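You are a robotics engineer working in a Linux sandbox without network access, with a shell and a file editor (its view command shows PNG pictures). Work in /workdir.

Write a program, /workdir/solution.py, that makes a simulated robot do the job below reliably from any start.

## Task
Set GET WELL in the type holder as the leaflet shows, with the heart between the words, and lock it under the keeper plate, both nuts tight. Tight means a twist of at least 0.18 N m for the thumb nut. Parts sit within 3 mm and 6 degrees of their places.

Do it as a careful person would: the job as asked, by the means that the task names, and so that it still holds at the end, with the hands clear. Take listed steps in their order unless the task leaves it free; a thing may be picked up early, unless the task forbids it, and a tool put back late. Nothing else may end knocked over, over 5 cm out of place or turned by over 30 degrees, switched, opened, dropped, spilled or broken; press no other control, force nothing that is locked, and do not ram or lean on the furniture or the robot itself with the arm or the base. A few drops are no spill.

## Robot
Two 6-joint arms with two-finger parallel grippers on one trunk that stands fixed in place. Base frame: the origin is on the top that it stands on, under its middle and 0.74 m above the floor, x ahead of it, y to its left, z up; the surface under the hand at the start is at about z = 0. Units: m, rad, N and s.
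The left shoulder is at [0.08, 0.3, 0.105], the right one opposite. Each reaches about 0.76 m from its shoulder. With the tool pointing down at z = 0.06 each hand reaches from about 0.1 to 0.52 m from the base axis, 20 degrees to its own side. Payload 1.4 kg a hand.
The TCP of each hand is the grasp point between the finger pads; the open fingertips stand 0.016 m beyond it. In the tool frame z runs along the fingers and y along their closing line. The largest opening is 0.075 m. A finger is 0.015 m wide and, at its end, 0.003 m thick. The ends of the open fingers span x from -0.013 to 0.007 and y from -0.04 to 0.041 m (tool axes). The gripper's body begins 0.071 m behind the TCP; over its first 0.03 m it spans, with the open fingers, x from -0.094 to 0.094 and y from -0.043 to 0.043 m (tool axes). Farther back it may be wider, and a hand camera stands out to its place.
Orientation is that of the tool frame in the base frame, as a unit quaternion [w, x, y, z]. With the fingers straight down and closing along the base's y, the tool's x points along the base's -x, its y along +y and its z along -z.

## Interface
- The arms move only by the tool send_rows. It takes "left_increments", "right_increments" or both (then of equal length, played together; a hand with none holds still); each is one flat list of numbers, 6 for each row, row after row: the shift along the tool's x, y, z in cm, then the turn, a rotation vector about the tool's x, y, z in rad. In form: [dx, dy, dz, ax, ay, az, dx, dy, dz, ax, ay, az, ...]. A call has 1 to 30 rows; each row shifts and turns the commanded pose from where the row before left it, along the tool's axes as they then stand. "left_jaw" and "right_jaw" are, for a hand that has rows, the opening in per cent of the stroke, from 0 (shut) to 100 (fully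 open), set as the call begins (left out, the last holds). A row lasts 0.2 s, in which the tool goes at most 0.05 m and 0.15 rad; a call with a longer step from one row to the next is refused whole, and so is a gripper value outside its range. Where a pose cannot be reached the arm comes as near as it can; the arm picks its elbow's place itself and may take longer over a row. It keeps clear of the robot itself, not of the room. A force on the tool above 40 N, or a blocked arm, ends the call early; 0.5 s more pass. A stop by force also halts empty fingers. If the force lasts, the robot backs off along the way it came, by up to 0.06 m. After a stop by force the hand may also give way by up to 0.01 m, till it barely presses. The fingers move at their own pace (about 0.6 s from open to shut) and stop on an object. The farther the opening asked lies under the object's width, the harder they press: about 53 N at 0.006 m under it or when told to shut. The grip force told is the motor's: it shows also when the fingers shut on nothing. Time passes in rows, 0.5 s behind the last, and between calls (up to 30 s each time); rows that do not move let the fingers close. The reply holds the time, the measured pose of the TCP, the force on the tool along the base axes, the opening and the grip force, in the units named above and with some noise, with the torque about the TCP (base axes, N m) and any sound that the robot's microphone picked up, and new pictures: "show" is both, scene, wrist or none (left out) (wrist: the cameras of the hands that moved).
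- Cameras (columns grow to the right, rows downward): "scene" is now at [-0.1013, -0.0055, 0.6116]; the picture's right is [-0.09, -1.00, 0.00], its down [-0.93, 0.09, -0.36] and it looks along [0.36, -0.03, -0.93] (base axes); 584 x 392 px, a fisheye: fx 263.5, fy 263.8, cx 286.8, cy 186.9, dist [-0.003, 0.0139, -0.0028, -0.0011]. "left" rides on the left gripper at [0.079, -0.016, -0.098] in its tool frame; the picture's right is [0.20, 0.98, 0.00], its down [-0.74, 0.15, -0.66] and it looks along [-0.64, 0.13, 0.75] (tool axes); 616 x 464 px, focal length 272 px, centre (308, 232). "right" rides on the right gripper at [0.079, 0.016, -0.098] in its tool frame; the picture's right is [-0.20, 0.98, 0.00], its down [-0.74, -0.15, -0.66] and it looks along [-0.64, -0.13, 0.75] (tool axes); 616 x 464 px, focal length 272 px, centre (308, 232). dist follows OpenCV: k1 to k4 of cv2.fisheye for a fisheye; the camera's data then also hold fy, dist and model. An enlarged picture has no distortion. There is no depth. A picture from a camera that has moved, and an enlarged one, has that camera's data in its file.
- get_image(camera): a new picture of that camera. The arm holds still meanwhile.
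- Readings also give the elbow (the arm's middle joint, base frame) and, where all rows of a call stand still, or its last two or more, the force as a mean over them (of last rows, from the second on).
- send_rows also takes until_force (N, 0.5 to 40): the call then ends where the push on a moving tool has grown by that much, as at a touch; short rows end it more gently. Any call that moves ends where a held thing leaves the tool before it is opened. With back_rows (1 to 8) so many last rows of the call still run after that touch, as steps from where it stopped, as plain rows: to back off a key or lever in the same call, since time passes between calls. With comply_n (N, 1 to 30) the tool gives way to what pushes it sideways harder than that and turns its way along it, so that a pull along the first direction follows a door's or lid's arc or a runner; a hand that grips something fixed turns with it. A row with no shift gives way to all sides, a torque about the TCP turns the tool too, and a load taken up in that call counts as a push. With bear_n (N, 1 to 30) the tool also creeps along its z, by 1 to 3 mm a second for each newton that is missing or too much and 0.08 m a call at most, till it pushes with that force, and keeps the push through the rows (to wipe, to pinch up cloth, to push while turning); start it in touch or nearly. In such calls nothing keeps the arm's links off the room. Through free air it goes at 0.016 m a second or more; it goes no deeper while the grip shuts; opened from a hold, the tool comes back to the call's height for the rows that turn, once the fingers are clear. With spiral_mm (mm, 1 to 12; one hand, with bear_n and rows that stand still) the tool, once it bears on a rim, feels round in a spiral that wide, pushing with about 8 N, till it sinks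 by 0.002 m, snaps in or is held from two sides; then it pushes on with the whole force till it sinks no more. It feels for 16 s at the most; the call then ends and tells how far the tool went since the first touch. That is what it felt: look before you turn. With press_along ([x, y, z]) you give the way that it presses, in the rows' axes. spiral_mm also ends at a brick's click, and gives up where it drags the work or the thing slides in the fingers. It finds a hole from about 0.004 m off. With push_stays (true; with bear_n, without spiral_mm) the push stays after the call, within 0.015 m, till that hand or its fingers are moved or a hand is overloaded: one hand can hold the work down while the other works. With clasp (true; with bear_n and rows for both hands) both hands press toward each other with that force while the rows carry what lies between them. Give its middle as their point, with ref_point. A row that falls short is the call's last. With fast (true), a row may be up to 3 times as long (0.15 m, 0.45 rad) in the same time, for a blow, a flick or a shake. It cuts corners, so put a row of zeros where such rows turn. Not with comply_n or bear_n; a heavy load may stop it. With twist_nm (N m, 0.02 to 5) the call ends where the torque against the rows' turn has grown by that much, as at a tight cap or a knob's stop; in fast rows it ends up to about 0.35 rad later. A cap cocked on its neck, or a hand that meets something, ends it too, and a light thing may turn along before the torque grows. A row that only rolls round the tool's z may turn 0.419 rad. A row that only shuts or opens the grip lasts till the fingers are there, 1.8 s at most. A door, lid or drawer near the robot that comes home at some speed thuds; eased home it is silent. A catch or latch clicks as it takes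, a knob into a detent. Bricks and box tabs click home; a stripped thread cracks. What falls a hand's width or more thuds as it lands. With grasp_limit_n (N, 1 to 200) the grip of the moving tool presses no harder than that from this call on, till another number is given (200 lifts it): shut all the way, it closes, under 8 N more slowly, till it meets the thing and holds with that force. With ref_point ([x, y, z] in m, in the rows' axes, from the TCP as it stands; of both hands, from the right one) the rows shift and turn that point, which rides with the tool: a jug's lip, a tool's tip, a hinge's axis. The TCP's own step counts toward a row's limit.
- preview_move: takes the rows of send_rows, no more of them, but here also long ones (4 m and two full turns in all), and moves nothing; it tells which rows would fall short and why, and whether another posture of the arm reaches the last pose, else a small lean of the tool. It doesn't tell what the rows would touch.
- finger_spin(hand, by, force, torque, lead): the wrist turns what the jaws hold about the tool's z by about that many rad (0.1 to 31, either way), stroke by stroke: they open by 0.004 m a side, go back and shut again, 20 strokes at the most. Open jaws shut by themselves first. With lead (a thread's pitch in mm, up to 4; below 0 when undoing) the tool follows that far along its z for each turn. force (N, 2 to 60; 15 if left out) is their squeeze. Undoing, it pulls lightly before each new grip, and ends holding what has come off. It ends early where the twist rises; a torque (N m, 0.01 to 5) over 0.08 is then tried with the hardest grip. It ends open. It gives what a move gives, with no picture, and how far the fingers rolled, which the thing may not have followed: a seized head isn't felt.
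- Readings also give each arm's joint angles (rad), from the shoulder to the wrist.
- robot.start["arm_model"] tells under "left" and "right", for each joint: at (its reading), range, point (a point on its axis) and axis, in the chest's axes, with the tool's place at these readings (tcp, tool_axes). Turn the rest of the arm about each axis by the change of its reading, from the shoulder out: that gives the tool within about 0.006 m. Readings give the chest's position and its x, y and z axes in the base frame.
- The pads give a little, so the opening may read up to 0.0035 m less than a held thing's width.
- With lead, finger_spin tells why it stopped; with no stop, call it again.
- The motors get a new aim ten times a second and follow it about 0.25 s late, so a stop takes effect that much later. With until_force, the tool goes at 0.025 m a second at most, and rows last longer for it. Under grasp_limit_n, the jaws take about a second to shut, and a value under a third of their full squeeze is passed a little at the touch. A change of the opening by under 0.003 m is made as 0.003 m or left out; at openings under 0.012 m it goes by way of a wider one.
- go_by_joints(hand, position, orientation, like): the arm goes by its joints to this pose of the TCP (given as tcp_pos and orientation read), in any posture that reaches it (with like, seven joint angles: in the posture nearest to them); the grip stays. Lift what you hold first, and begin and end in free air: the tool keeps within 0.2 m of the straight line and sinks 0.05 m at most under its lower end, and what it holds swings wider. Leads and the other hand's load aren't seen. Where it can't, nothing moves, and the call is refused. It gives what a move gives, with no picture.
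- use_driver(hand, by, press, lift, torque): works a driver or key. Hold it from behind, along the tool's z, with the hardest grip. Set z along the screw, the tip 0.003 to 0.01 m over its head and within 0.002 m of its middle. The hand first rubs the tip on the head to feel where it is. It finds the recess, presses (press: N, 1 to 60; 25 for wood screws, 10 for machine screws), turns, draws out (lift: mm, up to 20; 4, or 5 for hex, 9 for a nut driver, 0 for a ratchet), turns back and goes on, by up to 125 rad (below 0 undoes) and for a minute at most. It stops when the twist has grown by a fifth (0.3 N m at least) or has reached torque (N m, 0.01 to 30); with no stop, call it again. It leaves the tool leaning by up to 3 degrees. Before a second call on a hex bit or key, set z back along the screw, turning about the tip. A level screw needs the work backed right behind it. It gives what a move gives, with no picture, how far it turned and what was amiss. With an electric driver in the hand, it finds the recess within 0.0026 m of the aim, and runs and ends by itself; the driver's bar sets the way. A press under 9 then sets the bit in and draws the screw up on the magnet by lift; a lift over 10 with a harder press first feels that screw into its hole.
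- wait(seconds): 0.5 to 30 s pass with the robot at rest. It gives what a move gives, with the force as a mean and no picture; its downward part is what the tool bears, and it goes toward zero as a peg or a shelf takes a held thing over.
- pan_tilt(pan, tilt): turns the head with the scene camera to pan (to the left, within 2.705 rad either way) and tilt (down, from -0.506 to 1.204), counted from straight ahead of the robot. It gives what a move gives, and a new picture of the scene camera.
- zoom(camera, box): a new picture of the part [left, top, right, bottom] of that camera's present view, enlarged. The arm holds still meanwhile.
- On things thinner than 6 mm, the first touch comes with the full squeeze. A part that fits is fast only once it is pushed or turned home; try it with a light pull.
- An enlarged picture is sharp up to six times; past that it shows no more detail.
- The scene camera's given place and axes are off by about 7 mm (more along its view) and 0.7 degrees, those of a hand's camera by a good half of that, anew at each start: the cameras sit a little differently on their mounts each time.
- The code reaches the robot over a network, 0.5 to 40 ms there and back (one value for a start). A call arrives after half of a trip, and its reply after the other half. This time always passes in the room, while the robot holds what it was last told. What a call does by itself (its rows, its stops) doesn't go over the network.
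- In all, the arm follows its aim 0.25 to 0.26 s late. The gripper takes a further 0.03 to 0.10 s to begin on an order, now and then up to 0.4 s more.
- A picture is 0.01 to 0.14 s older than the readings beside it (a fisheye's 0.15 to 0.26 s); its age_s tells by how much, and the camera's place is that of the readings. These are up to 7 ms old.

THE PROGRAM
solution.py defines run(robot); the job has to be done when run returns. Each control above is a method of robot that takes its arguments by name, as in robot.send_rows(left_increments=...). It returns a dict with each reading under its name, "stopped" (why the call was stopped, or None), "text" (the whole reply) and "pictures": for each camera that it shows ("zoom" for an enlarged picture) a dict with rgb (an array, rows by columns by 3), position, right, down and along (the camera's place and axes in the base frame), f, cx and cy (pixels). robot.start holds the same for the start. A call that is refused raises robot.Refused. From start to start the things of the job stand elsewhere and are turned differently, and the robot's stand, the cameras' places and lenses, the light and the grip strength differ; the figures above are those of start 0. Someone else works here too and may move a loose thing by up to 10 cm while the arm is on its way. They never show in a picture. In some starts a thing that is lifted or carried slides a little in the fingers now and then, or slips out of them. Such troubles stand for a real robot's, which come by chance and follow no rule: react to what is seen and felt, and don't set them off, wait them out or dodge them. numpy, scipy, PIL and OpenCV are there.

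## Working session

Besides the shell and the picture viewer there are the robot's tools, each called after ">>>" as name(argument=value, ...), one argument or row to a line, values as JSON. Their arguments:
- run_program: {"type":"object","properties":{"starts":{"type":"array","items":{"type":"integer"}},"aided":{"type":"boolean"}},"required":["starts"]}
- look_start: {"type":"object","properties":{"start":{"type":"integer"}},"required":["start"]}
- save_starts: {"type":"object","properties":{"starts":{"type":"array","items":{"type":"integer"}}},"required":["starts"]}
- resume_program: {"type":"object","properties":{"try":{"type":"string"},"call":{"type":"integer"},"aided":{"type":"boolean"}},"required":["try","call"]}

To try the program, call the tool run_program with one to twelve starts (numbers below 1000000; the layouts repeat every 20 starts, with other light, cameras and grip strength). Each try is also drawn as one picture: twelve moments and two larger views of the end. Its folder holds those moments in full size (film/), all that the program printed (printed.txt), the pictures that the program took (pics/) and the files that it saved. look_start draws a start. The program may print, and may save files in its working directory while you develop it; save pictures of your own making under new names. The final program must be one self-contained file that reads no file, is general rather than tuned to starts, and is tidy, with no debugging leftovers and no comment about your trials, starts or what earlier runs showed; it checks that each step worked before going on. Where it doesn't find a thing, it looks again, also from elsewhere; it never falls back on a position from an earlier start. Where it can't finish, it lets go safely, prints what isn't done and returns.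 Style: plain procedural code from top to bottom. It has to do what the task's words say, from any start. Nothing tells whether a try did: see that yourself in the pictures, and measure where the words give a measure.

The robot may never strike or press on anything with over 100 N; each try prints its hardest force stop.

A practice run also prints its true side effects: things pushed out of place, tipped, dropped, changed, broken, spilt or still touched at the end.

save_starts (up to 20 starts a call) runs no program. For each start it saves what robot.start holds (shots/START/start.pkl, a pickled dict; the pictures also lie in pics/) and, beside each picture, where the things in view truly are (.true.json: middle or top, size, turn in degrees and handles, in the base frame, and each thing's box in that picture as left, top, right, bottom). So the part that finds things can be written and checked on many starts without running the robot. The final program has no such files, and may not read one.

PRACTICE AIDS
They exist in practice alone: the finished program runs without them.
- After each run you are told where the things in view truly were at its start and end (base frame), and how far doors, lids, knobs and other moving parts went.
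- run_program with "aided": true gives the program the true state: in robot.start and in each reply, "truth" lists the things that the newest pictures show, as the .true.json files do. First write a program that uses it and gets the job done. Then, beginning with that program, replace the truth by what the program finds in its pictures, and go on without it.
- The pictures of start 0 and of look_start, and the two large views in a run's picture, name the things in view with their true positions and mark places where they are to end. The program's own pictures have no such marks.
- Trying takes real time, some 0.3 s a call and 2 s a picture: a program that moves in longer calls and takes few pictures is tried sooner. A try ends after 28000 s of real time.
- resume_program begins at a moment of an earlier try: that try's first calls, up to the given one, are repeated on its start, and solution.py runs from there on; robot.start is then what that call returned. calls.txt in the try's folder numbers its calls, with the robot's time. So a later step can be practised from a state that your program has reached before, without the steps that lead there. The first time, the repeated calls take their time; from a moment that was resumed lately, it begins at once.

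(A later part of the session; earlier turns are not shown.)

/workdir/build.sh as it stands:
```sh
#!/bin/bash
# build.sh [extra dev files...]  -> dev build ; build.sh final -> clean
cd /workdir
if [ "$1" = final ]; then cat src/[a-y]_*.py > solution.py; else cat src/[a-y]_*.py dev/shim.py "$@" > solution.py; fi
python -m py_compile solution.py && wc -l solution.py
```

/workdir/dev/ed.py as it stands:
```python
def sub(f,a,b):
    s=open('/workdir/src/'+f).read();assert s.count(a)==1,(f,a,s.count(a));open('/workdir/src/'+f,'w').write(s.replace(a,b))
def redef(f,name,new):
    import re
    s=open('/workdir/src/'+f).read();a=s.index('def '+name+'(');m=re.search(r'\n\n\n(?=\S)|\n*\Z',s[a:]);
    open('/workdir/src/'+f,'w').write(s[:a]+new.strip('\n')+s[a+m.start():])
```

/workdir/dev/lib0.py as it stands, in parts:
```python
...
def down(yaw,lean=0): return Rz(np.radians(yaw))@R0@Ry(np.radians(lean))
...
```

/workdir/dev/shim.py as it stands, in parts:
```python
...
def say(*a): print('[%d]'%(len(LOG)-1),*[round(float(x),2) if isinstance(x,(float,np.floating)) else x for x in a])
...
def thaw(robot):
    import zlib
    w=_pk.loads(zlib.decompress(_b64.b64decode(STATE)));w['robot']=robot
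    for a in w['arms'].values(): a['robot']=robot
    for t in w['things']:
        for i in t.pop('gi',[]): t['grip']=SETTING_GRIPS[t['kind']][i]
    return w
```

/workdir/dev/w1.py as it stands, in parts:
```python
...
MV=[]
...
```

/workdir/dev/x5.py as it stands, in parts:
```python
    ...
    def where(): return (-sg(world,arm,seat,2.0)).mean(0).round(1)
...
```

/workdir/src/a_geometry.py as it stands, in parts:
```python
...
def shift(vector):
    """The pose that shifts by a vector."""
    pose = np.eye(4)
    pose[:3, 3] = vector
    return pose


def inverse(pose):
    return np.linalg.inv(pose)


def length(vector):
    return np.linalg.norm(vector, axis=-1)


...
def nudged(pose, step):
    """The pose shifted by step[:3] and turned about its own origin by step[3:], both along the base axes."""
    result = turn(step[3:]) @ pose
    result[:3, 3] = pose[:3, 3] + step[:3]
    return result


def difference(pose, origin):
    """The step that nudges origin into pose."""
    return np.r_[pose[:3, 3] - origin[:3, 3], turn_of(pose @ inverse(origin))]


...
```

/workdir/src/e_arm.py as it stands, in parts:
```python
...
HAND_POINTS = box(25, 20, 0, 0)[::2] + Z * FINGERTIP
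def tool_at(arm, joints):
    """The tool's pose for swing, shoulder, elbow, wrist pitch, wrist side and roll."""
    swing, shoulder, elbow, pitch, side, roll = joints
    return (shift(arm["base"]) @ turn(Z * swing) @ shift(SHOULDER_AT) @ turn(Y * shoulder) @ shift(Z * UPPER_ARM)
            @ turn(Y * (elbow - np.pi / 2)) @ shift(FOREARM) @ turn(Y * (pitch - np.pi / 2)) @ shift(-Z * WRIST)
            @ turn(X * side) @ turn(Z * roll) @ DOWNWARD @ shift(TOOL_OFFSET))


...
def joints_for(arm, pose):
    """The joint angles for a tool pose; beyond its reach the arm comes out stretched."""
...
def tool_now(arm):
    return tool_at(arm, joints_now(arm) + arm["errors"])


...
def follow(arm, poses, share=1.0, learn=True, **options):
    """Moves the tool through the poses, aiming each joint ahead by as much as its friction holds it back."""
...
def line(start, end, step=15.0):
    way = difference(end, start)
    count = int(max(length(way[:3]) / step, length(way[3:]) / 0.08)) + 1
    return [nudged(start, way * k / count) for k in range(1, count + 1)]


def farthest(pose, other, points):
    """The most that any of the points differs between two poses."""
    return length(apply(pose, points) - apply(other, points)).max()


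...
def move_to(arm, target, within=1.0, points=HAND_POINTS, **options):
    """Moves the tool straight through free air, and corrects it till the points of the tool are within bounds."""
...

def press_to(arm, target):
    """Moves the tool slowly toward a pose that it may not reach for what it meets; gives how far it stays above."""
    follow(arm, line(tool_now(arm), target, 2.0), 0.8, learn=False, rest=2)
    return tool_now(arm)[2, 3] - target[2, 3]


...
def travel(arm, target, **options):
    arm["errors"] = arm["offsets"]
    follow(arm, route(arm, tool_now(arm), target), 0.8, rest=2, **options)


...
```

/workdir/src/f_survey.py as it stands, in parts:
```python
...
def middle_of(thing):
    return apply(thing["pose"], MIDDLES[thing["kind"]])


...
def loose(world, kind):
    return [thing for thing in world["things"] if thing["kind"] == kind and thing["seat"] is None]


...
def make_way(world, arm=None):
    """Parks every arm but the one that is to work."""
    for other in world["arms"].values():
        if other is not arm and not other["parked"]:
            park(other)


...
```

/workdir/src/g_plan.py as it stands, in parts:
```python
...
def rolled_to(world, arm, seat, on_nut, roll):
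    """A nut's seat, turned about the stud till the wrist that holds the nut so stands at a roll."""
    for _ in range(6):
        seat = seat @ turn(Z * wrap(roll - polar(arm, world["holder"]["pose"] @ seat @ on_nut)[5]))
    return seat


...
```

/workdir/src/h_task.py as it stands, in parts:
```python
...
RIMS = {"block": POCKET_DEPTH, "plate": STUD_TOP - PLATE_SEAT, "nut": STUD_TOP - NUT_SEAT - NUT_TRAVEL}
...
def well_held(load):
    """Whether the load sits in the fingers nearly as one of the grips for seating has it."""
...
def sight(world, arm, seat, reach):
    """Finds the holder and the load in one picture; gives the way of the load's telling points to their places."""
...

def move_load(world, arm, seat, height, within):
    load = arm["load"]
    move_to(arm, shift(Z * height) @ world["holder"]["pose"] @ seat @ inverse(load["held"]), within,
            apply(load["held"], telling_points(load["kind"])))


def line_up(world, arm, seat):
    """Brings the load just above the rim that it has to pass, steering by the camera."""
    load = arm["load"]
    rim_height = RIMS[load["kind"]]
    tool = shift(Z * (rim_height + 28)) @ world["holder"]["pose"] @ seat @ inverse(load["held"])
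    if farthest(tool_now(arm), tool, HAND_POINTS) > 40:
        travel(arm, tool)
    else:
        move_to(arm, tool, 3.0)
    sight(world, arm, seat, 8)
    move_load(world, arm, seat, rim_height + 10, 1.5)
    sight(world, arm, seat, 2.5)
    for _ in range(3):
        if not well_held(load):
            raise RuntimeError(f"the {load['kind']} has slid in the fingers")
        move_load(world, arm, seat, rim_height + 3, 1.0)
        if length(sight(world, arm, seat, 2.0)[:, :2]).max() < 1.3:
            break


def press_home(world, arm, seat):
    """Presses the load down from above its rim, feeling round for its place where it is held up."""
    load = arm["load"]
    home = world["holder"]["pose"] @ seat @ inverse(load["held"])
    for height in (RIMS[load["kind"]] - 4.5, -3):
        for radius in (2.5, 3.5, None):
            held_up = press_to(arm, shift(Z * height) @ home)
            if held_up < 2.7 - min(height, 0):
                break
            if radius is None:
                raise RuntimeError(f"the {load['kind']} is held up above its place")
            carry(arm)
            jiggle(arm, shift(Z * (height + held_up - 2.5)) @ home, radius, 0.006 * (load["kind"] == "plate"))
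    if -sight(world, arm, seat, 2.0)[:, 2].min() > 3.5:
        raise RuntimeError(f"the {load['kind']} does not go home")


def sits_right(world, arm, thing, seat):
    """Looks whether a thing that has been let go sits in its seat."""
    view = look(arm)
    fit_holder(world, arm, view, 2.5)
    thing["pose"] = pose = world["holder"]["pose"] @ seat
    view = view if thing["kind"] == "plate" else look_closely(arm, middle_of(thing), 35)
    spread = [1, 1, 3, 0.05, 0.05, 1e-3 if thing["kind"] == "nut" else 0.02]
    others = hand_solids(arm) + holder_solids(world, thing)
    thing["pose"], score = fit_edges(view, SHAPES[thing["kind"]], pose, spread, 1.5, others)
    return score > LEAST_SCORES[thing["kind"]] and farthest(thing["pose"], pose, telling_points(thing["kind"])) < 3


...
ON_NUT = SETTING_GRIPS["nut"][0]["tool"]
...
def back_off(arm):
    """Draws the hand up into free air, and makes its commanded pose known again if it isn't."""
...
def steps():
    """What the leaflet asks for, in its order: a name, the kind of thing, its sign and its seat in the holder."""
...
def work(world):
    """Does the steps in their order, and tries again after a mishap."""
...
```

```bash
cd /workdir; grep -v '^$' runs/016_start3/printed.txt | grep -v sight | cut -c1-400 | tail -40
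```

```text
[14] side [ 1.  1.  1. -1.  1.  1.] [  0.     2.36  16.55 -18.91   0.     0.  ] [ 5.61 20.06 15.42 12.66 10.96  9.61]
[15] 0 joint err [ 0.4 -1.5  3.9 -3.8  5.8  4.2] read [-0.8  0.7 -0.7] 
[18] 1 joint err [-1.2 -0.2  2.6 -3.8 -4.3 -1.5] read [ 1.  -0.6 -0.4] [ 2.8 -2.3  7.7]
[19] 2 joint err [-1.1  5.4 -9.2  3.9  3.5  1.2] read [0.7 1.2 0.2] 
[22] 3 joint err [ 1.5 -1.   6.6 -3.9  1.2  0.5] read [-1.  -0.2 -1.3] [ 0.8 -1.9  6.7]
[23] 4 joint err [ -0.1   3.4 -11.8  10.1   1.2   0.2] read [0.3 0.6 1.7] 
[26] 5 joint err [ 0.1 -0.6  0.8  0.   3.5 -0. ] read [-0.6  0.2 -0.1] [ 1.1 -1.4  7.7]
[27] 6 joint err [ 4.5 -0.8 -3.   5.1 -0.7 -4.5] read [-1.5  0.6  1.1] 
[30] 7 joint err [-0.1  0.  -3.1  2.5 -0.3 -4.3] read [0.1 0.  0.8] [ 1.5 -2.   8.6]
[31] 8 joint err [ 2.4 -5.5  6.5 -4.  -1.9 -2.3] read [-0.8 -0.2  0.4] 
[34] 9 joint err [ 1.5 -2.9  3.8 -1.9 -2.3 -1.5] read [-0.4 -0.3  0.2] [ 1.4 -2.4  8.6]
[35] 10 joint err [ 2.  -0.2 -1.8  0.6 -4.3 -2. ] read [0.2 0.3 0.7] 
[38] 11 joint err [ 0.7 -3.9  1.6  0.4  3.9  3.9] read [-0.8  0.3  0.8] [ 0.7 -1.3  9. ]
[39] 12 joint err [ 3.6 -0.2 -6.3  3.9  0.1 -8. ] read [-0.8  1.3  1.6] 
[42] 13 joint err [ 3.7  0.1  3.  -4.4 -4.2 -3.7] read [-0.4  0.6 -0.6] [ 1.6 -1.3  7.8]
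[49] spiral (1.5, 0) 4 pre [0.2 1.6 7. ] post [-0.3  0.3  0.4] t 17.9 [-0.6, 1.5, 6.7] ['the right tool went since the first touch: [0.0001, -0.0002, -0.001]']
[58] spiral (0, -2) 4 pre [ 0.8 -1.7  7.3] post [ 0.9 -2.2  5.1] t 17.5 [1.1, -0.3, 7.4] ['the right tool went since the first touch: [0.0002, -0.0006, -0.0001]']
[69] spiral (-2, 2) 6 pre [-1.4  2.5  7.8] post [-2.3 -0.5  5.4] t 17.8 [0.1, 1.9, 7.8] ['the right tool went since the first touch: [0.0003, -0.0011, -0.0002]']
[81] spiral (2, 2) 8 pre [0.4 1.8 7.3] post [ 9.3  9.9 -0.8] t 16.5 [0.4, -0.5, 4.2] ['the right tool went since the first touch: [0.0048, 0.003, -0.0068]', 'stopped in row 2 (right hand): it sank and bears again, or is held from two sides; the commanded pose is now the measured one']
[91] spiral (-1, -1) 3 pre [-1.3 -1.2  7.9] post [-0.3  0.3  0.4] t 4.5 [-0.4, 1.1, 2.2] ['the right tool went since the first touch: [0.0008, 0.0012, -0.0051]', 'stopped in row 2 (right hand): it sank and bears again, or is held from two sides; the commanded pose is now the measured one']
calls 94 cpu 4
```

```bash
cd /workdir/dev && python - <<'EOF'
from ed import *
redef('e_arm.py','jiggle','''
def come_down(arm, target, height):
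    """Lowers the tool onto a pose from a height above it.

    Each joint arrives from the same side every time, so that its play and friction repeat themselves.
    """
    above, here = shift(Z * height) @ target, tool_now(arm)
    lifted, top = shift(Z * max(above[2, 3] - here[2, 3], 0)) @ here, joints_for(arm, above)
    aside = tool_at(arm, top + np.where(joints_for(arm, target) < top - 0.0005, 0.008, -0.008))
    follow(arm, 2 * [lifted] + line(lifted, aside) + 2 * [aside] + 3 * [above] + line(above, target, 2.5), learn=False, rest=2)
''')
redef('e_arm.py','press_to','''
def press_to(arm, target):
    """Moves the tool slowly toward a pose that it may not reach for what it meets."""
    follow(arm, line(tool_now(arm), target, 2.5), 0.8, learn=False, rest=2)
''')
s=open('../src/h_task.py').read()
a=s.index('def move_load');b=s.index('def sits_right')
s=s[:a]+'''def line_up(world, arm, seat):
    """Brings the load over its seat, clear of all that stands beside it."""
    load = arm["load"]
    for first in (True, False):
        tool = shift(Z * (RIMS[load["kind"]] + 25)) @ world["holder"]["pose"] @ seat @ inverse(load["held"])
        if farthest(tool_now(arm), tool, HAND_POINTS) > 40:
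            travel(arm, tool)
        else:
            move_to(arm, tool, 2.0)
        if length(sight(world, arm, seat, 8 if first else 2.5)[:, :2]).max() < 4:
            break


def press_home(world, arm, seat):
    """Lowers the load to its rim, each time aiming off by what it missed before, till it goes in; then presses it down."""
    load, place, errors = arm["load"], world["holder"]["pose"] @ seat, arm["errors"]
    rim_height = RIMS[load["kind"]]
    for count in range(14):
        if not well_held(load):
            raise RuntimeError(f"the {load['kind']} has slid in the fingers")
        held, aim = load["held"], rim_height + (-5 if count else 3)
        come_down(arm, shift(Z * aim) @ place @ inverse(held), rim_height + 7 - aim)
        height = -sight(world, arm, seat, 2.5)[:, 2].min()
        miss = difference(shift(Z * aim) @ world["holder"]["pose"] @ seat, tool_now(arm) @ held)
        arm["errors"] = errors
        if height < rim_height - 2.3:
            break
        place = nudged(place, miss * ([0.6, 0.6, 0, 0, 0, 0.6] if count else 0.9))
    else:
        raise RuntimeError(f"the {load['kind']} does not find its place")
    press_to(arm, shift(-Z * 3) @ place @ inverse(load["held"]))
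    if height > 3.5 and -sight(world, arm, seat, 2.5)[:, 2].min() > 3.5:
        raise RuntimeError(f"the {load['kind']} does not go home")


'''+s[b:]
open('../src/h_task.py','w').write(s)
EOF
cd .. && sed -i "/^watch('jiggle'/d" dev/w1.py && cat > dev/x6.py <<'EOF'
def experiment(robot):
    world=thaw(robot);arm=world['arms']['right'];load=min(loose(world,'nut'),key=lambda t:length(middle_of(t)-tool_now(arm)[:3,3]));arm['in_step']=True;arm['load']=load
    back_off(arm);load['misses']=0;load['held']=inverse(ON_NUT)@shift([0,0,0]) if not well_held(load) else load['held']
    for roll in (1.3,0.5,-1.0,1.3):
        seat=rolled_to(world,arm,steps()[-2][3],inverse(load['held']),roll)
        line_up(world,arm,seat);press_home(world,arm,seat);say('IN');back_off(arm)
    work(world);make_way(world);say('moves',MV)
EOF
./build.sh dev/w1.py dev/st_010_start3_801.py dev/x6.py
```

```text
1784 solution.py
```

>>> resume_program(
  try="010_start3",
  call=801,
)

```text
start 3: the program ran to its end; ended at 1371 s after 346 calls; force stops 0; side effects: none; picture: runs/017_start3/film.png
truly, at the start (base frame, m): type holder middle [0.305, -0.13, 0.026], turned -90.0 degrees; letter g block middle [0.457, 0.071, 0.019], turned -130.0 degrees; letter e block middle [0.162, -0.464, 0.013], turned -8.0 degrees; letter t block middle [0.423, 0.211, 0.019], turned -117.0 degrees; letter w block middle [0.473, -0.32, 0.019], turned -117.0 degrees; letter e block middle [0.363, 0.093, 0.019], turned -1.0 degrees; letter l block middle [0.471, -0.393, 0.019], turned 176.0 degrees; letter l block middle [0.242, 0.057, 0.019], turned -67.0 degrees; keeper plate middle [0.425, -0.13, 0.018], turned -90.0 degrees; thumb nut middle [0.395, 0.14, 0.015], turned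 -90.0 degrees; thumb nut middle [0.395, -0.4, 0.015], turned -90.0 degrees; letter c block middle [0.32, -0.33, 0.019], turned -83.0 degrees; gingham middle [0.298, 0.414, 0.024], its own corners [[0.328, 0.511, 0.003], [0.226, 0.451, 0.001], [0.268, 0.474, 0.027], [0.417, 0.331, 0.001]], 22% lying open; plate rest middle [0.425, -0.13, 0.011], turned -90.0 degrees; project board middle [0.475, -0.13, 0.003], turned -90.0 degrees; letter f block middle [0.32, 0.07, 0.019], turned -90.0 degrees
truly, at the end (base frame, m): type holder middle [0.304, -0.13, 0.026], turned -90.0 degrees; letter g block middle [0.303, -0.062, 0.029], turned -90.0 degrees; letter e block middle [0.303, -0.081, 0.029], turned -90.0 degrees; letter t block middle [0.303, -0.101, 0.029], turned -90.0 degrees; heart block middle [0.303, -0.12, 0.029], turned -90.0 degrees; letter l block middle [0.304, -0.199, 0.029], turned -90.0 degrees; letter l block middle [0.304, -0.179, 0.029], turned -90.0 degrees; keeper plate middle [0.303, -0.13, 0.031], turned -89.0 degrees; thumb nut middle [0.304, -0.234, 0.043], turned -100.0 degrees; thumb nut middle [0.303, -0.026, 0.043], turned -37.0 degrees; gingham middle [0.298, 0.414, 0.024], its own corners [[0.328, 0.511, 0.003], [0.226, 0.451, 0.001], [0.268, 0.474, 0.027], [0.417, 0.331, 0.001]], 22% lying open; letter c block middle [0.32, -0.33, 0.019], turned -83.0 degrees
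```

```bash
cd /workdir; grep -v '^$' runs/017_start3/printed.txt | grep -v ' sits True' | sed 's/held off.*) h/ h/' | cut -c1-170 | tail -90
```

```text
[5]   sight [  1.6  -3.  -26.4] max 3.3  h0.76 h0.77 n0.75 F [0.6, -0.4, -1.2]
[8]   sight [ -2.1  -0.5 -10. ] max 2.1  h0.82 h0.82 n0.80 F [0.9, 0.0, 0.3]
[11]   sight [-0.2 -0.  -2.8] max 0.2  h0.84 h0.83 n0.81 F [1.1, 0.7, -0.4]
[12] IN
[17]   sight [  1.1  -0.1 -32. ] max 1.2  h0.71 h0.84 n0.80 F [-0.4, -0.4, 0.8]
[20]   sight [-1.6 -1.5 -9.8] max 2.2  h0.83 h0.75 n0.81 F [0.3, -0.2, 1.6]
[23]   sight [-1.5 -1.  -5.6] max 1.8  h0.83 h0.76 n0.80 F [1.0, 0.4, 7.6]
[26]   sight [-1.2 -0.8 -5.5] max 1.5  h0.83 h0.73 n0.80 F [1.2, 1.3, 7.1]
[29]   sight [-0.  -0.2 -0.7] max 0.2  h0.83 h0.73 n0.82 F [0.5, 0.5, 4.1]
[30] IN
[34]   sight [ -1.3   1.6 -28.7] max 2.1  h0.68 h0.68 n0.83 F [2.2, 2.1, 0.1]
[37]   sight [-1.4 -2.2 -8.5] max 2.7  h0.79 h0.73 n0.85 F [-0.3, -0.6, 0.1]
[40]   sight [ 0.3  0.3 -2.1] max 0.4  h0.81 h0.80 n0.86 F [0.5, 0.1, 0.7]
[41] IN
[45]   sight [ -0.   -0.5 -27.6] max 0.6  h0.77 h0.87 n0.73 F [1.7, 2.3, 0.7]
[48]   sight [-0.1  0.2 -8.1] max 0.3  h0.84 h0.84 n0.78 F [-0.6, 0.4, 1.5]
[51]   sight [-1.3 -0.6 -5.4] max 1.5  h0.84 h0.83 n0.79 F [-0.1, 0.1, 5.1]
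[54]   sight [-1.6  0.4 -5.3] max 1.7  h0.84 h0.82 n0.74 F [-0.8, -0.2, 4.7]
[57]   sight [ 0.7 -0.1 -3.4] max 0.7  h0.84 h0.83 n0.76 F [0.2, 0.2, 0.8]
[58] IN
[62]   sight [  0.7   0.1 -32. ] max 0.7  h0.76 h0.89 n0.81 F [0.0, 0.7, 0.2]
[65]   sight [-0.7 -1.8 -9.6] max 2.0  h0.81 h0.84 n0.77 F [-0.2, -1.4, 0.9]
[68]   sight [-0.7  1.8 -5.5] max 1.9  h0.84 h0.82 n0.77 F [-0.5, 0.9, 6.5]
[71]   sight [ 0.3  0.3 -0.4] max 0.5  h0.84 h0.82 n0.77 F [0.2, 0.0, 4.1]
[73]   turn False h 5.0 T [-0.11, -0.01, 0.06] gf 55.2 roll -1.74
[86]   turn False h 5.1 T [0.07, -0.14, 0.02] gf 13.3 roll -1.74
[95]   turn False h 4.7 T [0.07, -0.14, 0.06] gf 13.2 roll -1.73
[108]   turn False h 4.1 T [0.01, -0.14, 0.01] gf 10.6 roll -1.73
[118]   turn False h 3.0 T [0.11, -0.21, 0.06] gf 14.8 roll -1.72
[128]   turn False h 2.6 T [-0.09, -0.05, 0.07] gf 13.6 roll -1.73
[137]   turn False h 1.9 T [0.03, -0.09, 0.05] gf 12.2 roll -1.72
[150]   turn False h 1.6 T [0.06, -0.09, 0.05] gf 13.1 roll -1.73
[161]   turn False h 0.7 T [0.12, -0.08, 0.02] gf 13.3 roll -1.73
[171]   turn False h 0.2 T [0.1, -0.09, 0.05] gf 13.9 roll -1.73
[181]   turn True h -0.4 T [-0.04, -0.07, -0.08] gf 11.5 roll 0.46
[199]   tight True 7 h -0.6 [0.27, 0.32, 0.29, 0.32, 0.36, 0.36, 0.39]
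[202] grip nut:None (327.3 -413.3 6.0 yaw -119.9 tilt 0.0) right w 28 set lean 0 previews 1
[205]  found True nut:None (328.3 -412.8 5.6 yaw -119.9 tilt 0.4) m 2.00 0.00 n0.81
[216]  picked 11 gap 26.9 held off [0.5 0.  0.5] [-0.5 -0.4 -0. ] n0.69 n0.74 n0.78 n0.78 n0.78 n0.78 n0.78 n0.78 n0.78 n0.78 n0.78 n0.78
[219]   sight [ -0.2  -4.9 -33. ] max 5.0  h0.57 h0.84 n0.79 F [0.4, -0.8, 0.9]
[222]   sight [  0.8  -1.3 -32. ] max 1.5  h0.82 h0.83 n0.79 F [-0.2, -0.1, 1.4]
[225]   sight [-0.6 -0.7 -9.1] max 0.9  h0.80 h0.83 n0.80 F [0.3, -1.1, 0.4]
[228]   sight [ 0.6 -0.2 -0.2] max 0.7  h0.80 h0.86 n0.81 F [0.8, -0.1, 3.6]
[230]   turn False h 5.0 T [-0.08, 0.42, 0.03] gf 54.8 roll -1.75
[244]   turn False h 5.0 T [-0.09, -0.15, 0.08] gf 12.2 roll -1.74
[253]   turn False h 4.2 T [-0.01, -0.17, 0.05] gf 11.4 roll -1.74
[262]   turn False h 3.9 T [-0.02, -0.13, 0.02] gf 12.9 roll -1.74
[272]   turn False h 3.5 T [0.03, -0.2, 0.04] gf 13.5 roll -1.74
[281]   turn False h 3.2 T [-0.05, -0.17, 0.06] gf 12.8 roll -1.73
[290]   turn False h 2.3 T [-0.01, -0.18, 0.05] gf 13.2 roll -1.74
[299]   turn False h 1.4 T [0.01, -0.15, 0.02] gf 14.2 roll -1.74
[309]   turn False h 1.0 T [-0.02, -0.17, 0.08] gf 11.8 roll -1.74
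[319]   turn False h 0.2 T [-0.01, -0.1, 0.12] gf 11.9 roll -1.74
[327]   turn True h -0.3 T [0.02, -0.04, -0.09] gf 12.9 roll 1.40
[342]   tight True 6 h -0.4 [0.25, 0.28, 0.3, 0.31, 0.37, 0.41]
[346] moves [2, 2, 1, 2, 1, 5, 2, 2, 1, 5, 3, 2, 3, 5, 3, 1, 2, 1, 3, 1, 1, 2, 1, 1, 1, 2, 2, 1, 3]
calls 347 cpu 15
```

```bash
cd /workdir && ./build.sh dev/w1.py; cat > dev/brief.sh <<'EOF'
#!/bin/bash
for d in /workdir/runs/$1_*; do echo "== $(basename $d): taps $(grep -c ' sight ' $d/printed.txt) picks $(grep -c ' picked ' $d/printed.txt) off $(grep -c 'move_to off' $d/printed.txt)"; grep -E 'Trying|Not done|GET WELL|Traceback|Error|^calls|sits False|found False' $d/printed.txt | cut -c1-${2:-170} | uniq -c | head -${3:-14}; grep ' tight ' $d/printed.txt | sed -E 's/(\[[0-9]+\]) +tight (\w+ [0-9]+ h \S+).*, (.*, .*)\]/\1 \2 \3/' | tr '\n' ';'; echo; done
EOF
chmod +x dev/brief.sh
```

```text
1776 solution.py
```

>>> run_program(
  starts=[26,22,28,30],
)

```text
start 26: the program ran to its end; ended at 146 s after 96 calls; force stops 0; side effects: none; picture: runs/018_start26/film.png
truly, at the start (base frame, m): type holder middle [0.294, -0.201, 0.026], turned 103.0 degrees; letter g block middle [0.124, 0.055, 0.013], turned 87.0 degrees; letter t block middle [0.201, 0.103, 0.019], turned 128.0 degrees; letter w block middle [0.486, -0.212, 0.019], turned 83.0 degrees; letter e block middle [0.311, 0.028, 0.019], turned -165.0 degrees; letter l block middle [0.269, -0.568, 0.019], turned 56.0 degrees; letter l block middle [0.367, 0.113, 0.019], turned -138.0 degrees; keeper plate middle [0.425, -0.23, 0.018], turned -90.0 degrees; thumb nut middle [0.395, 0.04, 0.015], turned -90.0 degrees; thumb nut middle [0.395, -0.5, 0.015], turned -90.0 degrees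; plate rest middle [0.425, -0.23, 0.011], turned -90.0 degrees; gingham middle [0.298, 0.314, 0.024], its own corners [[0.328, 0.411, 0.003], [0.226, 0.351, 0.001], [0.268, 0.374, 0.027], [0.417, 0.231, 0.001]], 22% lying open; project board middle [0.475, -0.23, 0.003], turned -90.0 degrees; letter c block middle [0.32, -0.43, 0.019], turned -83.0 degrees; leaflet middle [0.656, -0.23, 0.139], turned -90.0 degrees; letter f block middle [0.32, -0.03, 0.019], turned -90.0 degrees
truly, at the end (base frame, m): type holder middle [0.294, -0.201, 0.026], turned 103.0 degrees; letter g block middle [0.309, -0.268, 0.029], turned 103.0 degrees; letter e block middle [0.266, -0.461, 0.019], turned -139.0 degrees; letter t block middle [0.201, 0.103, 0.019], turned 128.0 degrees; heart block middle [0.272, -0.512, 0.019], turned -80.0 degrees; letter w block middle [0.486, -0.212, 0.019], turned 83.0 degrees; letter e block middle [0.311, 0.028, 0.019], turned -165.0 degrees; letter l block middle [0.269, -0.568, 0.019], turned 56.0 degrees; letter l block middle [0.367, 0.113, 0.019], turned -138.0 degrees; keeper plate middle [0.425, -0.23, 0.018], turned -90.0 degrees; thumb nut middle [0.395, 0.04, 0.015], turned -90.0 degrees; thumb nut middle [0.395, -0.5, 0.015], turned -90.0 degrees; letter c block middle [0.32, -0.43, 0.019], turned -83.0 degrees; gingham middle [0.298, 0.314, 0.024], its own corners [[0.328, 0.411, 0.003], [0.226, 0.351, 0.001], [0.268, 0.374, 0.027], [0.417, 0.231, 0.001]], 22% lying open; plate rest middle [0.425, -0.23, 0.011], turned -90.0 degrees

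start 22: the program ran to its end; ended at 409 s after 327 calls; force stops 0; side effects: none; picture: runs/018_start22/film.png
truly, at the start (base frame, m): type holder middle [0.31, -0.066, 0.026], turned -84.0 degrees; letter g block middle [0.163, 0.115, 0.013], turned -104.0 degrees; letter e block middle [0.162, -0.291, 0.013], turned 30.0 degrees; letter t block middle [0.285, 0.286, 0.019], turned 159.0 degrees; heart block middle [0.302, -0.433, 0.019], turned -85.0 degrees; letter w block middle [0.521, 0.003, 0.019], turned 20.0 degrees; letter e block middle [0.214, 0.174, 0.019], turned -61.0 degrees; letter l block middle [0.275, -0.373, 0.019], turned -105.0 degrees; letter l block middle [0.381, 0.261, 0.019], turned 166.0 degrees; keeper plate middle [0.425, -0.08, 0.018], turned -90.0 degrees; thumb nut middle [0.395, 0.19, 0.015], turned -90.0 degrees; thumb nut middle [0.395, -0.35, 0.015], turned -90.0 degrees; letter c block middle [0.32, -0.28, 0.019], turned -83.0 degrees; letter f block middle [0.32, 0.12, 0.019], turned -90.0 degrees; gingham middle [0.298, 0.464, 0.024], its own corners [[0.328, 0.561, 0.003], [0.226, 0.501, 0.001], [0.268, 0.524, 0.027], [0.417, 0.381, 0.001]], 22% lying open; plate rest middle [0.425, -0.08, 0.011], turned -90.0 degrees
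truly, at the end (base frame, m): type holder middle [0.31, -0.066, 0.026], turned -84.0 degrees; letter g block middle [0.303, 0.002, 0.029], turned -84.0 degrees; letter e block middle [0.305, -0.017, 0.029], turned -83.0 degrees; letter t block middle [0.295, -0.263, 0.018], turned 58.0 degrees; heart block middle [0.302, -0.433, 0.019], turned -85.0 degrees; letter w block middle [0.521, 0.003, 0.019], turned 20.0 degrees; letter e block middle [0.344, -0.352, 0.019], turned -120.0 degrees; letter l block middle [0.275, -0.373, 0.019], turned -105.0 degrees; letter l block middle [0.381, 0.261, 0.019], turned 166.0 degrees; keeper plate middle [0.425, -0.08, 0.018], turned -90.0 degrees; thumb nut middle [0.395, 0.19, 0.015], turned -90.0 degrees; thumb nut middle [0.395, -0.35, 0.015], turned -90.0 degrees; gingham middle [0.298, 0.464, 0.024], its own corners [[0.328, 0.561, 0.003], [0.226, 0.501, 0.001], [0.268, 0.524, 0.027], [0.417, 0.381, 0.001]], 22% lying open; letter c block middle [0.323, -0.281, 0.019], turned -85.0 degrees; letter f block middle [0.32, 0.12, 0.019], turned -90.0 degrees

start 28: the program ran to its end; ended at 1036 s after 1023 calls; force stops 0; side effects: none; picture: runs/018_start28/film.png
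truly, at the start (base frame, m): type holder middle [0.309, -0.176, 0.026], turned -97.0 degrees; letter g block middle [0.194, 0.214, 0.019], turned 112.0 degrees; letter e block middle [0.358, -0.463, 0.019], turned -79.0 degrees; letter t block middle [0.143, 0.051, 0.013], turned -54.0 degrees; letter w block middle [0.5, -0.338, 0.019], turned -147.0 degrees; letter e block middle [0.168, 0.142, 0.008], turned -30.0 degrees; letter l block middle [0.324, 0.023, 0.019], turned -86.0 degrees; keeper plate middle [0.425, -0.13, 0.018], turned -90.0 degrees; thumb nut middle [0.395, 0.14, 0.015], turned -90.0 degrees; thumb nut middle [0.395, -0.4, 0.015], turned -90.0 degrees; letter c block middle [0.32, -0.33, 0.019], turned -83.0 degrees; gingham middle [0.298, 0.414, 0.024], its own corners [[0.328, 0.511, 0.003], [0.226, 0.451, 0.001], [0.268, 0.474, 0.027], [0.417, 0.331, 0.001]], 22% lying open; plate rest middle [0.425, -0.13, 0.011], turned -90.0 degrees; project board middle [0.475, -0.13, 0.003], turned -90.0 degrees; letter f block middle [0.32, 0.07, 0.019], turned -90.0 degrees; leaflet middle [0.656, -0.13, 0.139], turned -90.0 degrees
truly, at the end (base frame, m): type holder middle [0.309, -0.176, 0.026], turned -96.0 degrees; letter g block middle [0.319, -0.109, 0.031], turned -98.0 degrees; letter e block middle [0.315, -0.127, 0.029], turned -96.0 degrees; letter t block middle [0.313, -0.146, 0.029], turned -96.0 degrees; heart block middle [0.31, -0.166, 0.029], turned -97.0 degrees; letter w block middle [0.308, -0.185, 0.029], turned -97.0 degrees; letter e block middle [0.33, -0.407, 0.014], turned 20.0 degrees; letter l block middle [0.172, -0.342, 0.013], turned -82.0 degrees; letter l block middle [0.324, 0.023, 0.019], turned -86.0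 degrees; keeper plate middle [0.425, -0.13, 0.018], turned -90.0 degrees; thumb nut middle [0.395, 0.14, 0.015], turned -90.0 degrees; thumb nut middle [0.395, -0.4, 0.015], turned -90.0 degrees; gingham middle [0.298, 0.414, 0.024], its own corners [[0.328, 0.511, 0.003], [0.226, 0.451, 0.001], [0.268, 0.474, 0.027], [0.417, 0.331, 0.001]], 22% lying open; letter c block middle [0.32, -0.33, 0.019], turned -83.0 degrees

start 30: the program ran to its end; ended at 354 s after 352 calls; force stops 0; side effects: none; picture: runs/018_start30/film.png
truly, at the start (base frame, m): type holder middle [0.236, -0.177, 0.026], turned -82.0 degrees; letter g block middle [0.166, 0.108, 0.019], turned -9.0 degrees; letter e block middle [0.283, -0.428, 0.019], turned -84.0 degrees; letter t block middle [0.124, 0.146, 0.017], turned -71.0 degrees; letter w block middle [0.469, -0.13, 0.019], turned 120.0 degrees; letter e block middle [0.413, 0.184, 0.019], turned 46.0 degrees; letter l block middle [0.343, -0.469, 0.019], turned 159.0 degrees; letter l block middle [0.312, 0.187, 0.019], turned -64.0 degrees; keeper plate middle [0.373, -0.141, 0.018], turned -89.0 degrees; thumb nut middle [0.337, 0.128, 0.015], turned -89.0 degrees; thumb nut middle [0.349, -0.411, 0.015], turned -89.0 degrees; letter c block middle [0.273, -0.343, 0.019], turned -82.0 degrees; plate rest middle [0.373, -0.141, 0.011], turned -89.0 degrees; project board middle [0.423, -0.14, 0.003], turned -89.0 degrees; gingham middle [0.248, 0.414, 0.024], its own corners [[0.278, 0.511, 0.003], [0.176, 0.451, 0.001], [0.218, 0.474, 0.027], [0.367, 0.331, 0.001]], 22% lying open; leaflet middle [0.604, -0.136, 0.139], turned -89.0 degrees
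truly, at the end (base frame, m): type holder middle [0.236, -0.177, 0.026], turned -82.0 degrees; letter g block middle [0.226, -0.109, 0.029], turned -82.0 degrees; letter e block middle [0.229, -0.128, 0.029], turned -82.0 degrees; letter t block middle [0.124, 0.146, 0.017], turned -71.0 degrees; heart block middle [0.125, -0.417, 0.008], turned -152.0 degrees; letter w block middle [0.469, -0.13, 0.019], turned 120.0 degrees; letter e block middle [0.413, 0.184, 0.019], turned 46.0 degrees; letter l block middle [0.343, -0.469, 0.019], turned 159.0 degrees; letter l block middle [0.312, 0.187, 0.019], turned -64.0 degrees; keeper plate middle [0.373, -0.141, 0.018], turned -89.0 degrees; thumb nut middle [0.337, 0.128, 0.015], turned -89.0 degrees; thumb nut middle [0.349, -0.411, 0.015], turned -89.0 degrees; gingham middle [0.248, 0.414, 0.024], its own corners [[0.278, 0.511, 0.003], [0.176, 0.451, 0.001], [0.218, 0.474, 0.027], [0.367, 0.331, 0.001]], 22% lying open; letter c block middle [0.273, -0.343, 0.019], turned -82.0 degrees; plate rest middle [0.373, -0.141, 0.011], turned -89.0 degrees
```

```bash
cd /workdir; dev/brief.sh 018
```

```text
== 018_start22: taps 8 picks 6 off 3
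      2 Trying the T in pocket 3 again, as the right arm stopped: stopped in row 4 (right hand): the held thing left the tool; the commanded pose is now the measured one.
      1 Not done: the T in pocket 3, the heart in pocket 4, the W in pocket 5, the E in pocket 6, the L in pocket 7, the L in pocket 8, the keeper plate, the left nut, the right 
      1 calls 328 cpu 33

== 018_start26: taps 4 picks 1 off 0
      1 [90]  sits False [-1.5 -0.3  2.7  0.  -0.2  0. ] h0.80 b0.77
      1 Trying the G in pocket 1 again, as the block does not sit right.
     15 Trying the G in pocket 1 again, as no hand can take hold of a block where it lies.
      1 Not done: the G in pocket 1, the E in pocket 2, the T in pocket 3, the heart in pocket 4, the W in pocket 5, the E in pocket 6, the L in pocket 7, the L in pocket 8, the 
      1 calls 97 cpu 14

== 018_start28: taps 21 picks 25 off 8
      1 [192]  found False block:T (129.1 47.8 8.2 yaw -54.7 tilt 0.4) m 2.12 0.99 
      1 Trying the T in pocket 3 again, as the right arm stopped: stopped in row 7 (right hand): the held thing left the tool; the commanded pose is now the measured one.
      1 [233]  found False block:None (166.4 132.7 15.1 yaw 154.5 tilt 88.5) m 1.67 0.00 b0.42
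      1 [483]  found False block:E (249.1 -21.1 30.4 yaw 119.1 tilt 49.4) m 1.91 0.79 b0.29
      1 [489]  found False block:None (166.6 132.5 15.4 yaw 157.2 tilt 88.7) m 1.66 0.00 b0.24
      1 Trying the E in pocket 6 again, as the right arm stopped: stopped in row 4 (right hand): the held thing left the tool; the commanded pose is now the measured one.
      1 Not done: the E in pocket 6, the L in pocket 7, the L in pocket 8, the keeper plate, the left nut, the right nut; the E in pocket 6 takes too many tries.
      1 calls 1024 cpu 81

== 018_start30: taps 6 picks 2 off 2
     16 Trying the T in pocket 3 again, as the right arm stopped: out of reach.
      1 Not done: the T in pocket 3, the heart in pocket 4, the W in pocket 5, the E in pocket 6, the L in pocket 7, the L in pocket 8, the keeper plate, the left nut, the right 
      1 calls 353 cpu 24
```

```bash
cd /workdir && f(){ grep -v '^$' runs/018_start$1/printed.txt | sed 's/held off \(\[[^]]*\] \[[^]]*\]\) (.*) h/ h/' | cut -c1-${2:-190}; }; f 26 | sed -n '6,13p'; echo; f 22 330 | tail -32 | grep -v sight; echo; f 30 | tail -50 | head -8
```

```text
[55] holder (300.2 -204.0 22.8 yaw 102.3 tilt 0.3) h0.66
[56] grip block:G (128.9 48.5 3.2 yaw 86.0 tilt 0.9) right w 18 set lean 1 previews 1
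[59]  found True block:G (130.1 53.4 0.4 yaw 87.0 tilt 0.2) m 2.20 0.87 b0.43
[73]  picked 14 gap 17.0 held off [ 1.  -0.  -0.2] [ 0.1  0.2 -0.4] b0.87 b0.88 b0.90
[76]   sight [  1.3  -1.  -31.1] max 1.6  h0.59 h0.76 b0.89 F [0.6, 0.7, 0.0]
[79]   sight [ 1.6 -0.3 -8.6] max 1.8  h0.71 h0.74 b0.91 F [0.3, -0.2, -1.1]
[82]   sight [ 2.3 -1.1 -6.1] max 2.6  h0.69 h0.89 b0.91 F [0.1, 0.8, 5.8]
[85]   sight [ 0.9 -0.  -2.2] max 0.9  h0.79 h0.88 b0.89 F [0.0, 0.3, -0.9]

[184]  sits True [ 0.2  0.1 -0.1  0.   0.2  0.4] h0.83 b0.91
[187] grip block:T (287.7 282.9 7.2 yaw 158.8 tilt 0.3) left w 18 relay lean 0 previews 3
[190]  found True block:T (283.7 283.5 5.8 yaw 158.7 tilt 0.1) m 2.31 0.93 b0.31
[198]  picked 8 gap 17.3 held off [-0.8 -0.  -0.2] [ 0.2 -0.7  0.2] b0.85 b0.89 b0.91
[199]  spot (246.8 99.0 5.1 yaw -149.8 tilt 0.7)
[207]  laid 9
[210] grip block:T (247.5 99.4 6.0 yaw -149.7 tilt 0.0) right w 18 set lean 12 previews 3
[214]  found True block:T (250.5 103.2 6.3 yaw -149.7 tilt 0.2) m 2.26 0.85 b0.39
[225]    move_to off 5 3.7/1.0 elbow 1.23
Trying the T in pocket 3 again, as the right arm stopped: stopped in row 4 (right hand): the held thing left the tool; the commanded pose is now the measured one.
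[236] recovered b0.87 b0.87
[237] grip block:E (345.7 -348.4 6.0 yaw -120.0 tilt 0.0) right w 18 set lean 0 previews 1
[240]  found True block:E (345.6 -349.3 6.3 yaw -119.9 tilt 0.1) m 2.25 0.87 b0.29
[252] things ['plate 0.00 [424 -84]', 'holder 0.00 [312 -63]!', 'heart 0.97 [ 302 -439]', 'L 0.98 [ 275 -379]', 'E 1.00 [ 346 -349]!', 'nut 0.00 [ 397 -357]', 'C 0.97 [ 322 -286]', 'W 0.94 [526  -2]', 'L 0.98 [384 257]', 'F 0.97 [323 117]', 'nut 0.00 [400 187]', 'T 0.91 [237  93]']
[253] grip block:T (247.1 99.4 12.3 yaw -152.5 tilt 89.5) right w 26 relay lean 34 previews 1
[257]  found True block:T (245.4 104.0 14.3 yaw -8.2 tilt 90.1) m 2.22 0.87 b0.62
[273]  picked 16 gap 25.2 held off [0.  0.  0.9] [ 0.1  0.3 -0.4] b0.88 b0.91 b0.89
[274]  spot (374.9 -257.3 7.9 yaw 89.7 tilt 20.3)
[278]  spot (262.9 -257.3 7.9 yaw 89.7 tilt 20.3)
[281]  spot (372.8 -432.7 7.9 yaw 59.7 tilt 20.3)
Trying the T in pocket 3 again, as the right arm stopped: stopped in row 4 (right hand): the held thing left the tool; the commanded pose is now the measured one.
[284] recovered 
[296] things ['plate 0.00 [424 -84]', 'holder 0.00 [312 -63]!', 'heart 0.97 [ 302 -439]', 'L 0.98 [ 275 -379]', 'E 1.00 [ 346 -349]!', 'nut 0.00 [ 397 -357]', 'C 0.97 [ 322 -286]', 'W 0.94 [526  -2]', 'L 0.98 [384 257]', 'F 0.98 [322 117]', 'nut 0.00 [400 187]', 'G 0.95 [313  -1]']
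[298] things ['plate 0.00 [424 -84]', 'holder 0.00 [312 -63]!', 'heart 0.97 [ 302 -439]', 'L 0.98 [ 275 -379]', 'E 1.00 [ 346 -349]!', 'nut 0.00 [ 397 -357]', 'C 0.97 [ 322 -286]', 'W 0.94 [526  -2]', 'L 0.98 [384 257]', 'F 0.98 [322 117]', 'nut 0.00 [400 187]', 'G 0.95 [313  -1]']
[300] things ['plate 0.00 [424 -84]', 'holder 0.00 [312 -63]!', 'heart 0.97 [ 302 -439]', 'L 0.98 [ 275 -379]', 'E 1.00 [ 346 -349]!', 'nut 0.00 [ 397 -357]', 'C 0.97 [ 322 -286]', 'W 0.94 [526  -2]', 'L 0.98 [384 257]', 'F 0.98 [322 117]', 'nut 0.00 [400 187]', 'G 0.95 [313  -1]']
[312] things ['plate 0.00 [424 -84]', 'holder 0.00 [312 -63]!', 'heart 0.97 [ 302 -439]', 'L 0.98 [ 275 -379]', 'E 1.00 [ 346 -349]!', 'nut 0.00 [ 397 -357]', 'C 0.97 [ 322 -286]', 'W 0.94 [526  -2]', 'L 0.98 [384 257]', 'F 0.98 [322 117]', 'nut 0.00 [400 187]', 'G 0.95 [313  -1]']
[316] things ['plate 0.00 [424 -84]', 'holder 0.00 [312 -63]!', 'heart 0.97 [ 302 -439]', 'L 0.98 [ 275 -379]', 'E 1.00 [ 346 -349]!', 'nut 0.00 [ 397 -347]!', 'C 0.97 [ 322 -286]', 'W 0.94 [526  -2]', 'L 0.98 [384 257]', 'F 0.98 [322 117]', 'nut 0.00 [400 187]', 'G 0.95 [313  -1]']
[318] things ['plate 0.00 [424 -84]', 'holder 0.00 [312 -63]!', 'heart 0.97 [ 302 -439]', 'L 0.98 [ 275 -379]', 'E 1.00 [ 346 -349]!', 'nut 0.00 [ 397 -347]!', 'C 0.97 [ 322 -286]', 'W 0.94 [526  -2]', 'L 0.98 [384 257]', 'F 0.98 [322 117]', 'nut 0.00 [400 187]', 'G 0.95 [313  -1]']
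[321] things ['plate 0.00 [424 -84]', 'holder 0.00 [312 -63]!', 'heart 0.97 [ 302 -439]', 'L 0.98 [ 275 -379]', 'E 1.00 [ 346 -349]!', 'nut 0.00 [ 397 -347]!', 'C 0.97 [ 322 -286]', 'W 0.94 [526  -2]', 'L 0.98 [384 257]', 'F 0.98 [322 117]', 'nut 0.00 [400 187]', 'G 0.95 [313  -1]']
[326] things ['plate 0.00 [424 -84]', 'holder 0.00 [312 -63]!', 'heart 0.97 [ 302 -439]', 'L 0.98 [ 275 -379]', 'E 1.00 [ 346 -349]!', 'nut 0.00 [ 397 -347]!', 'C 0.97 [ 322 -286]', 'W 0.94 [526  -2]', 'L 0.98 [384 257]', 'F 0.98 [322 117]', 'nut 0.00 [394 187]!', 'G 0.95 [313  -1]']
Not done: the T in pocket 3, the heart in pocket 4, the W in pocket 5, the E in pocket 6, the L in pocket 7, the L in pocket 8, the keeper plate, the left nut, the right nut; the block is not to be found.
calls 328 cpu 33

[187] recovered b0.75
[188] grip block:T (122.1 147.8 7.3 yaw -70.2 tilt 31.2) right w 18 set lean 31 previews 1
[191]  found True block:T (121.3 150.0 7.3 yaw -70.1 tilt 31.3) m 2.20 0.88 b0.33
Trying the T in pocket 3 again, as the right arm stopped: out of reach.
[200] recovered b0.88
[201] grip block:T (121.6 150.3 7.1 yaw -70.3 tilt 31.4) right w 18 set lean 31 previews 1
[205]  found True block:T (121.5 150.1 7.3 yaw -70.2 tilt 31.4) m 2.19 0.88 b0.35
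Trying the T in pocket 3 again, as the right arm stopped: out of reach.
```

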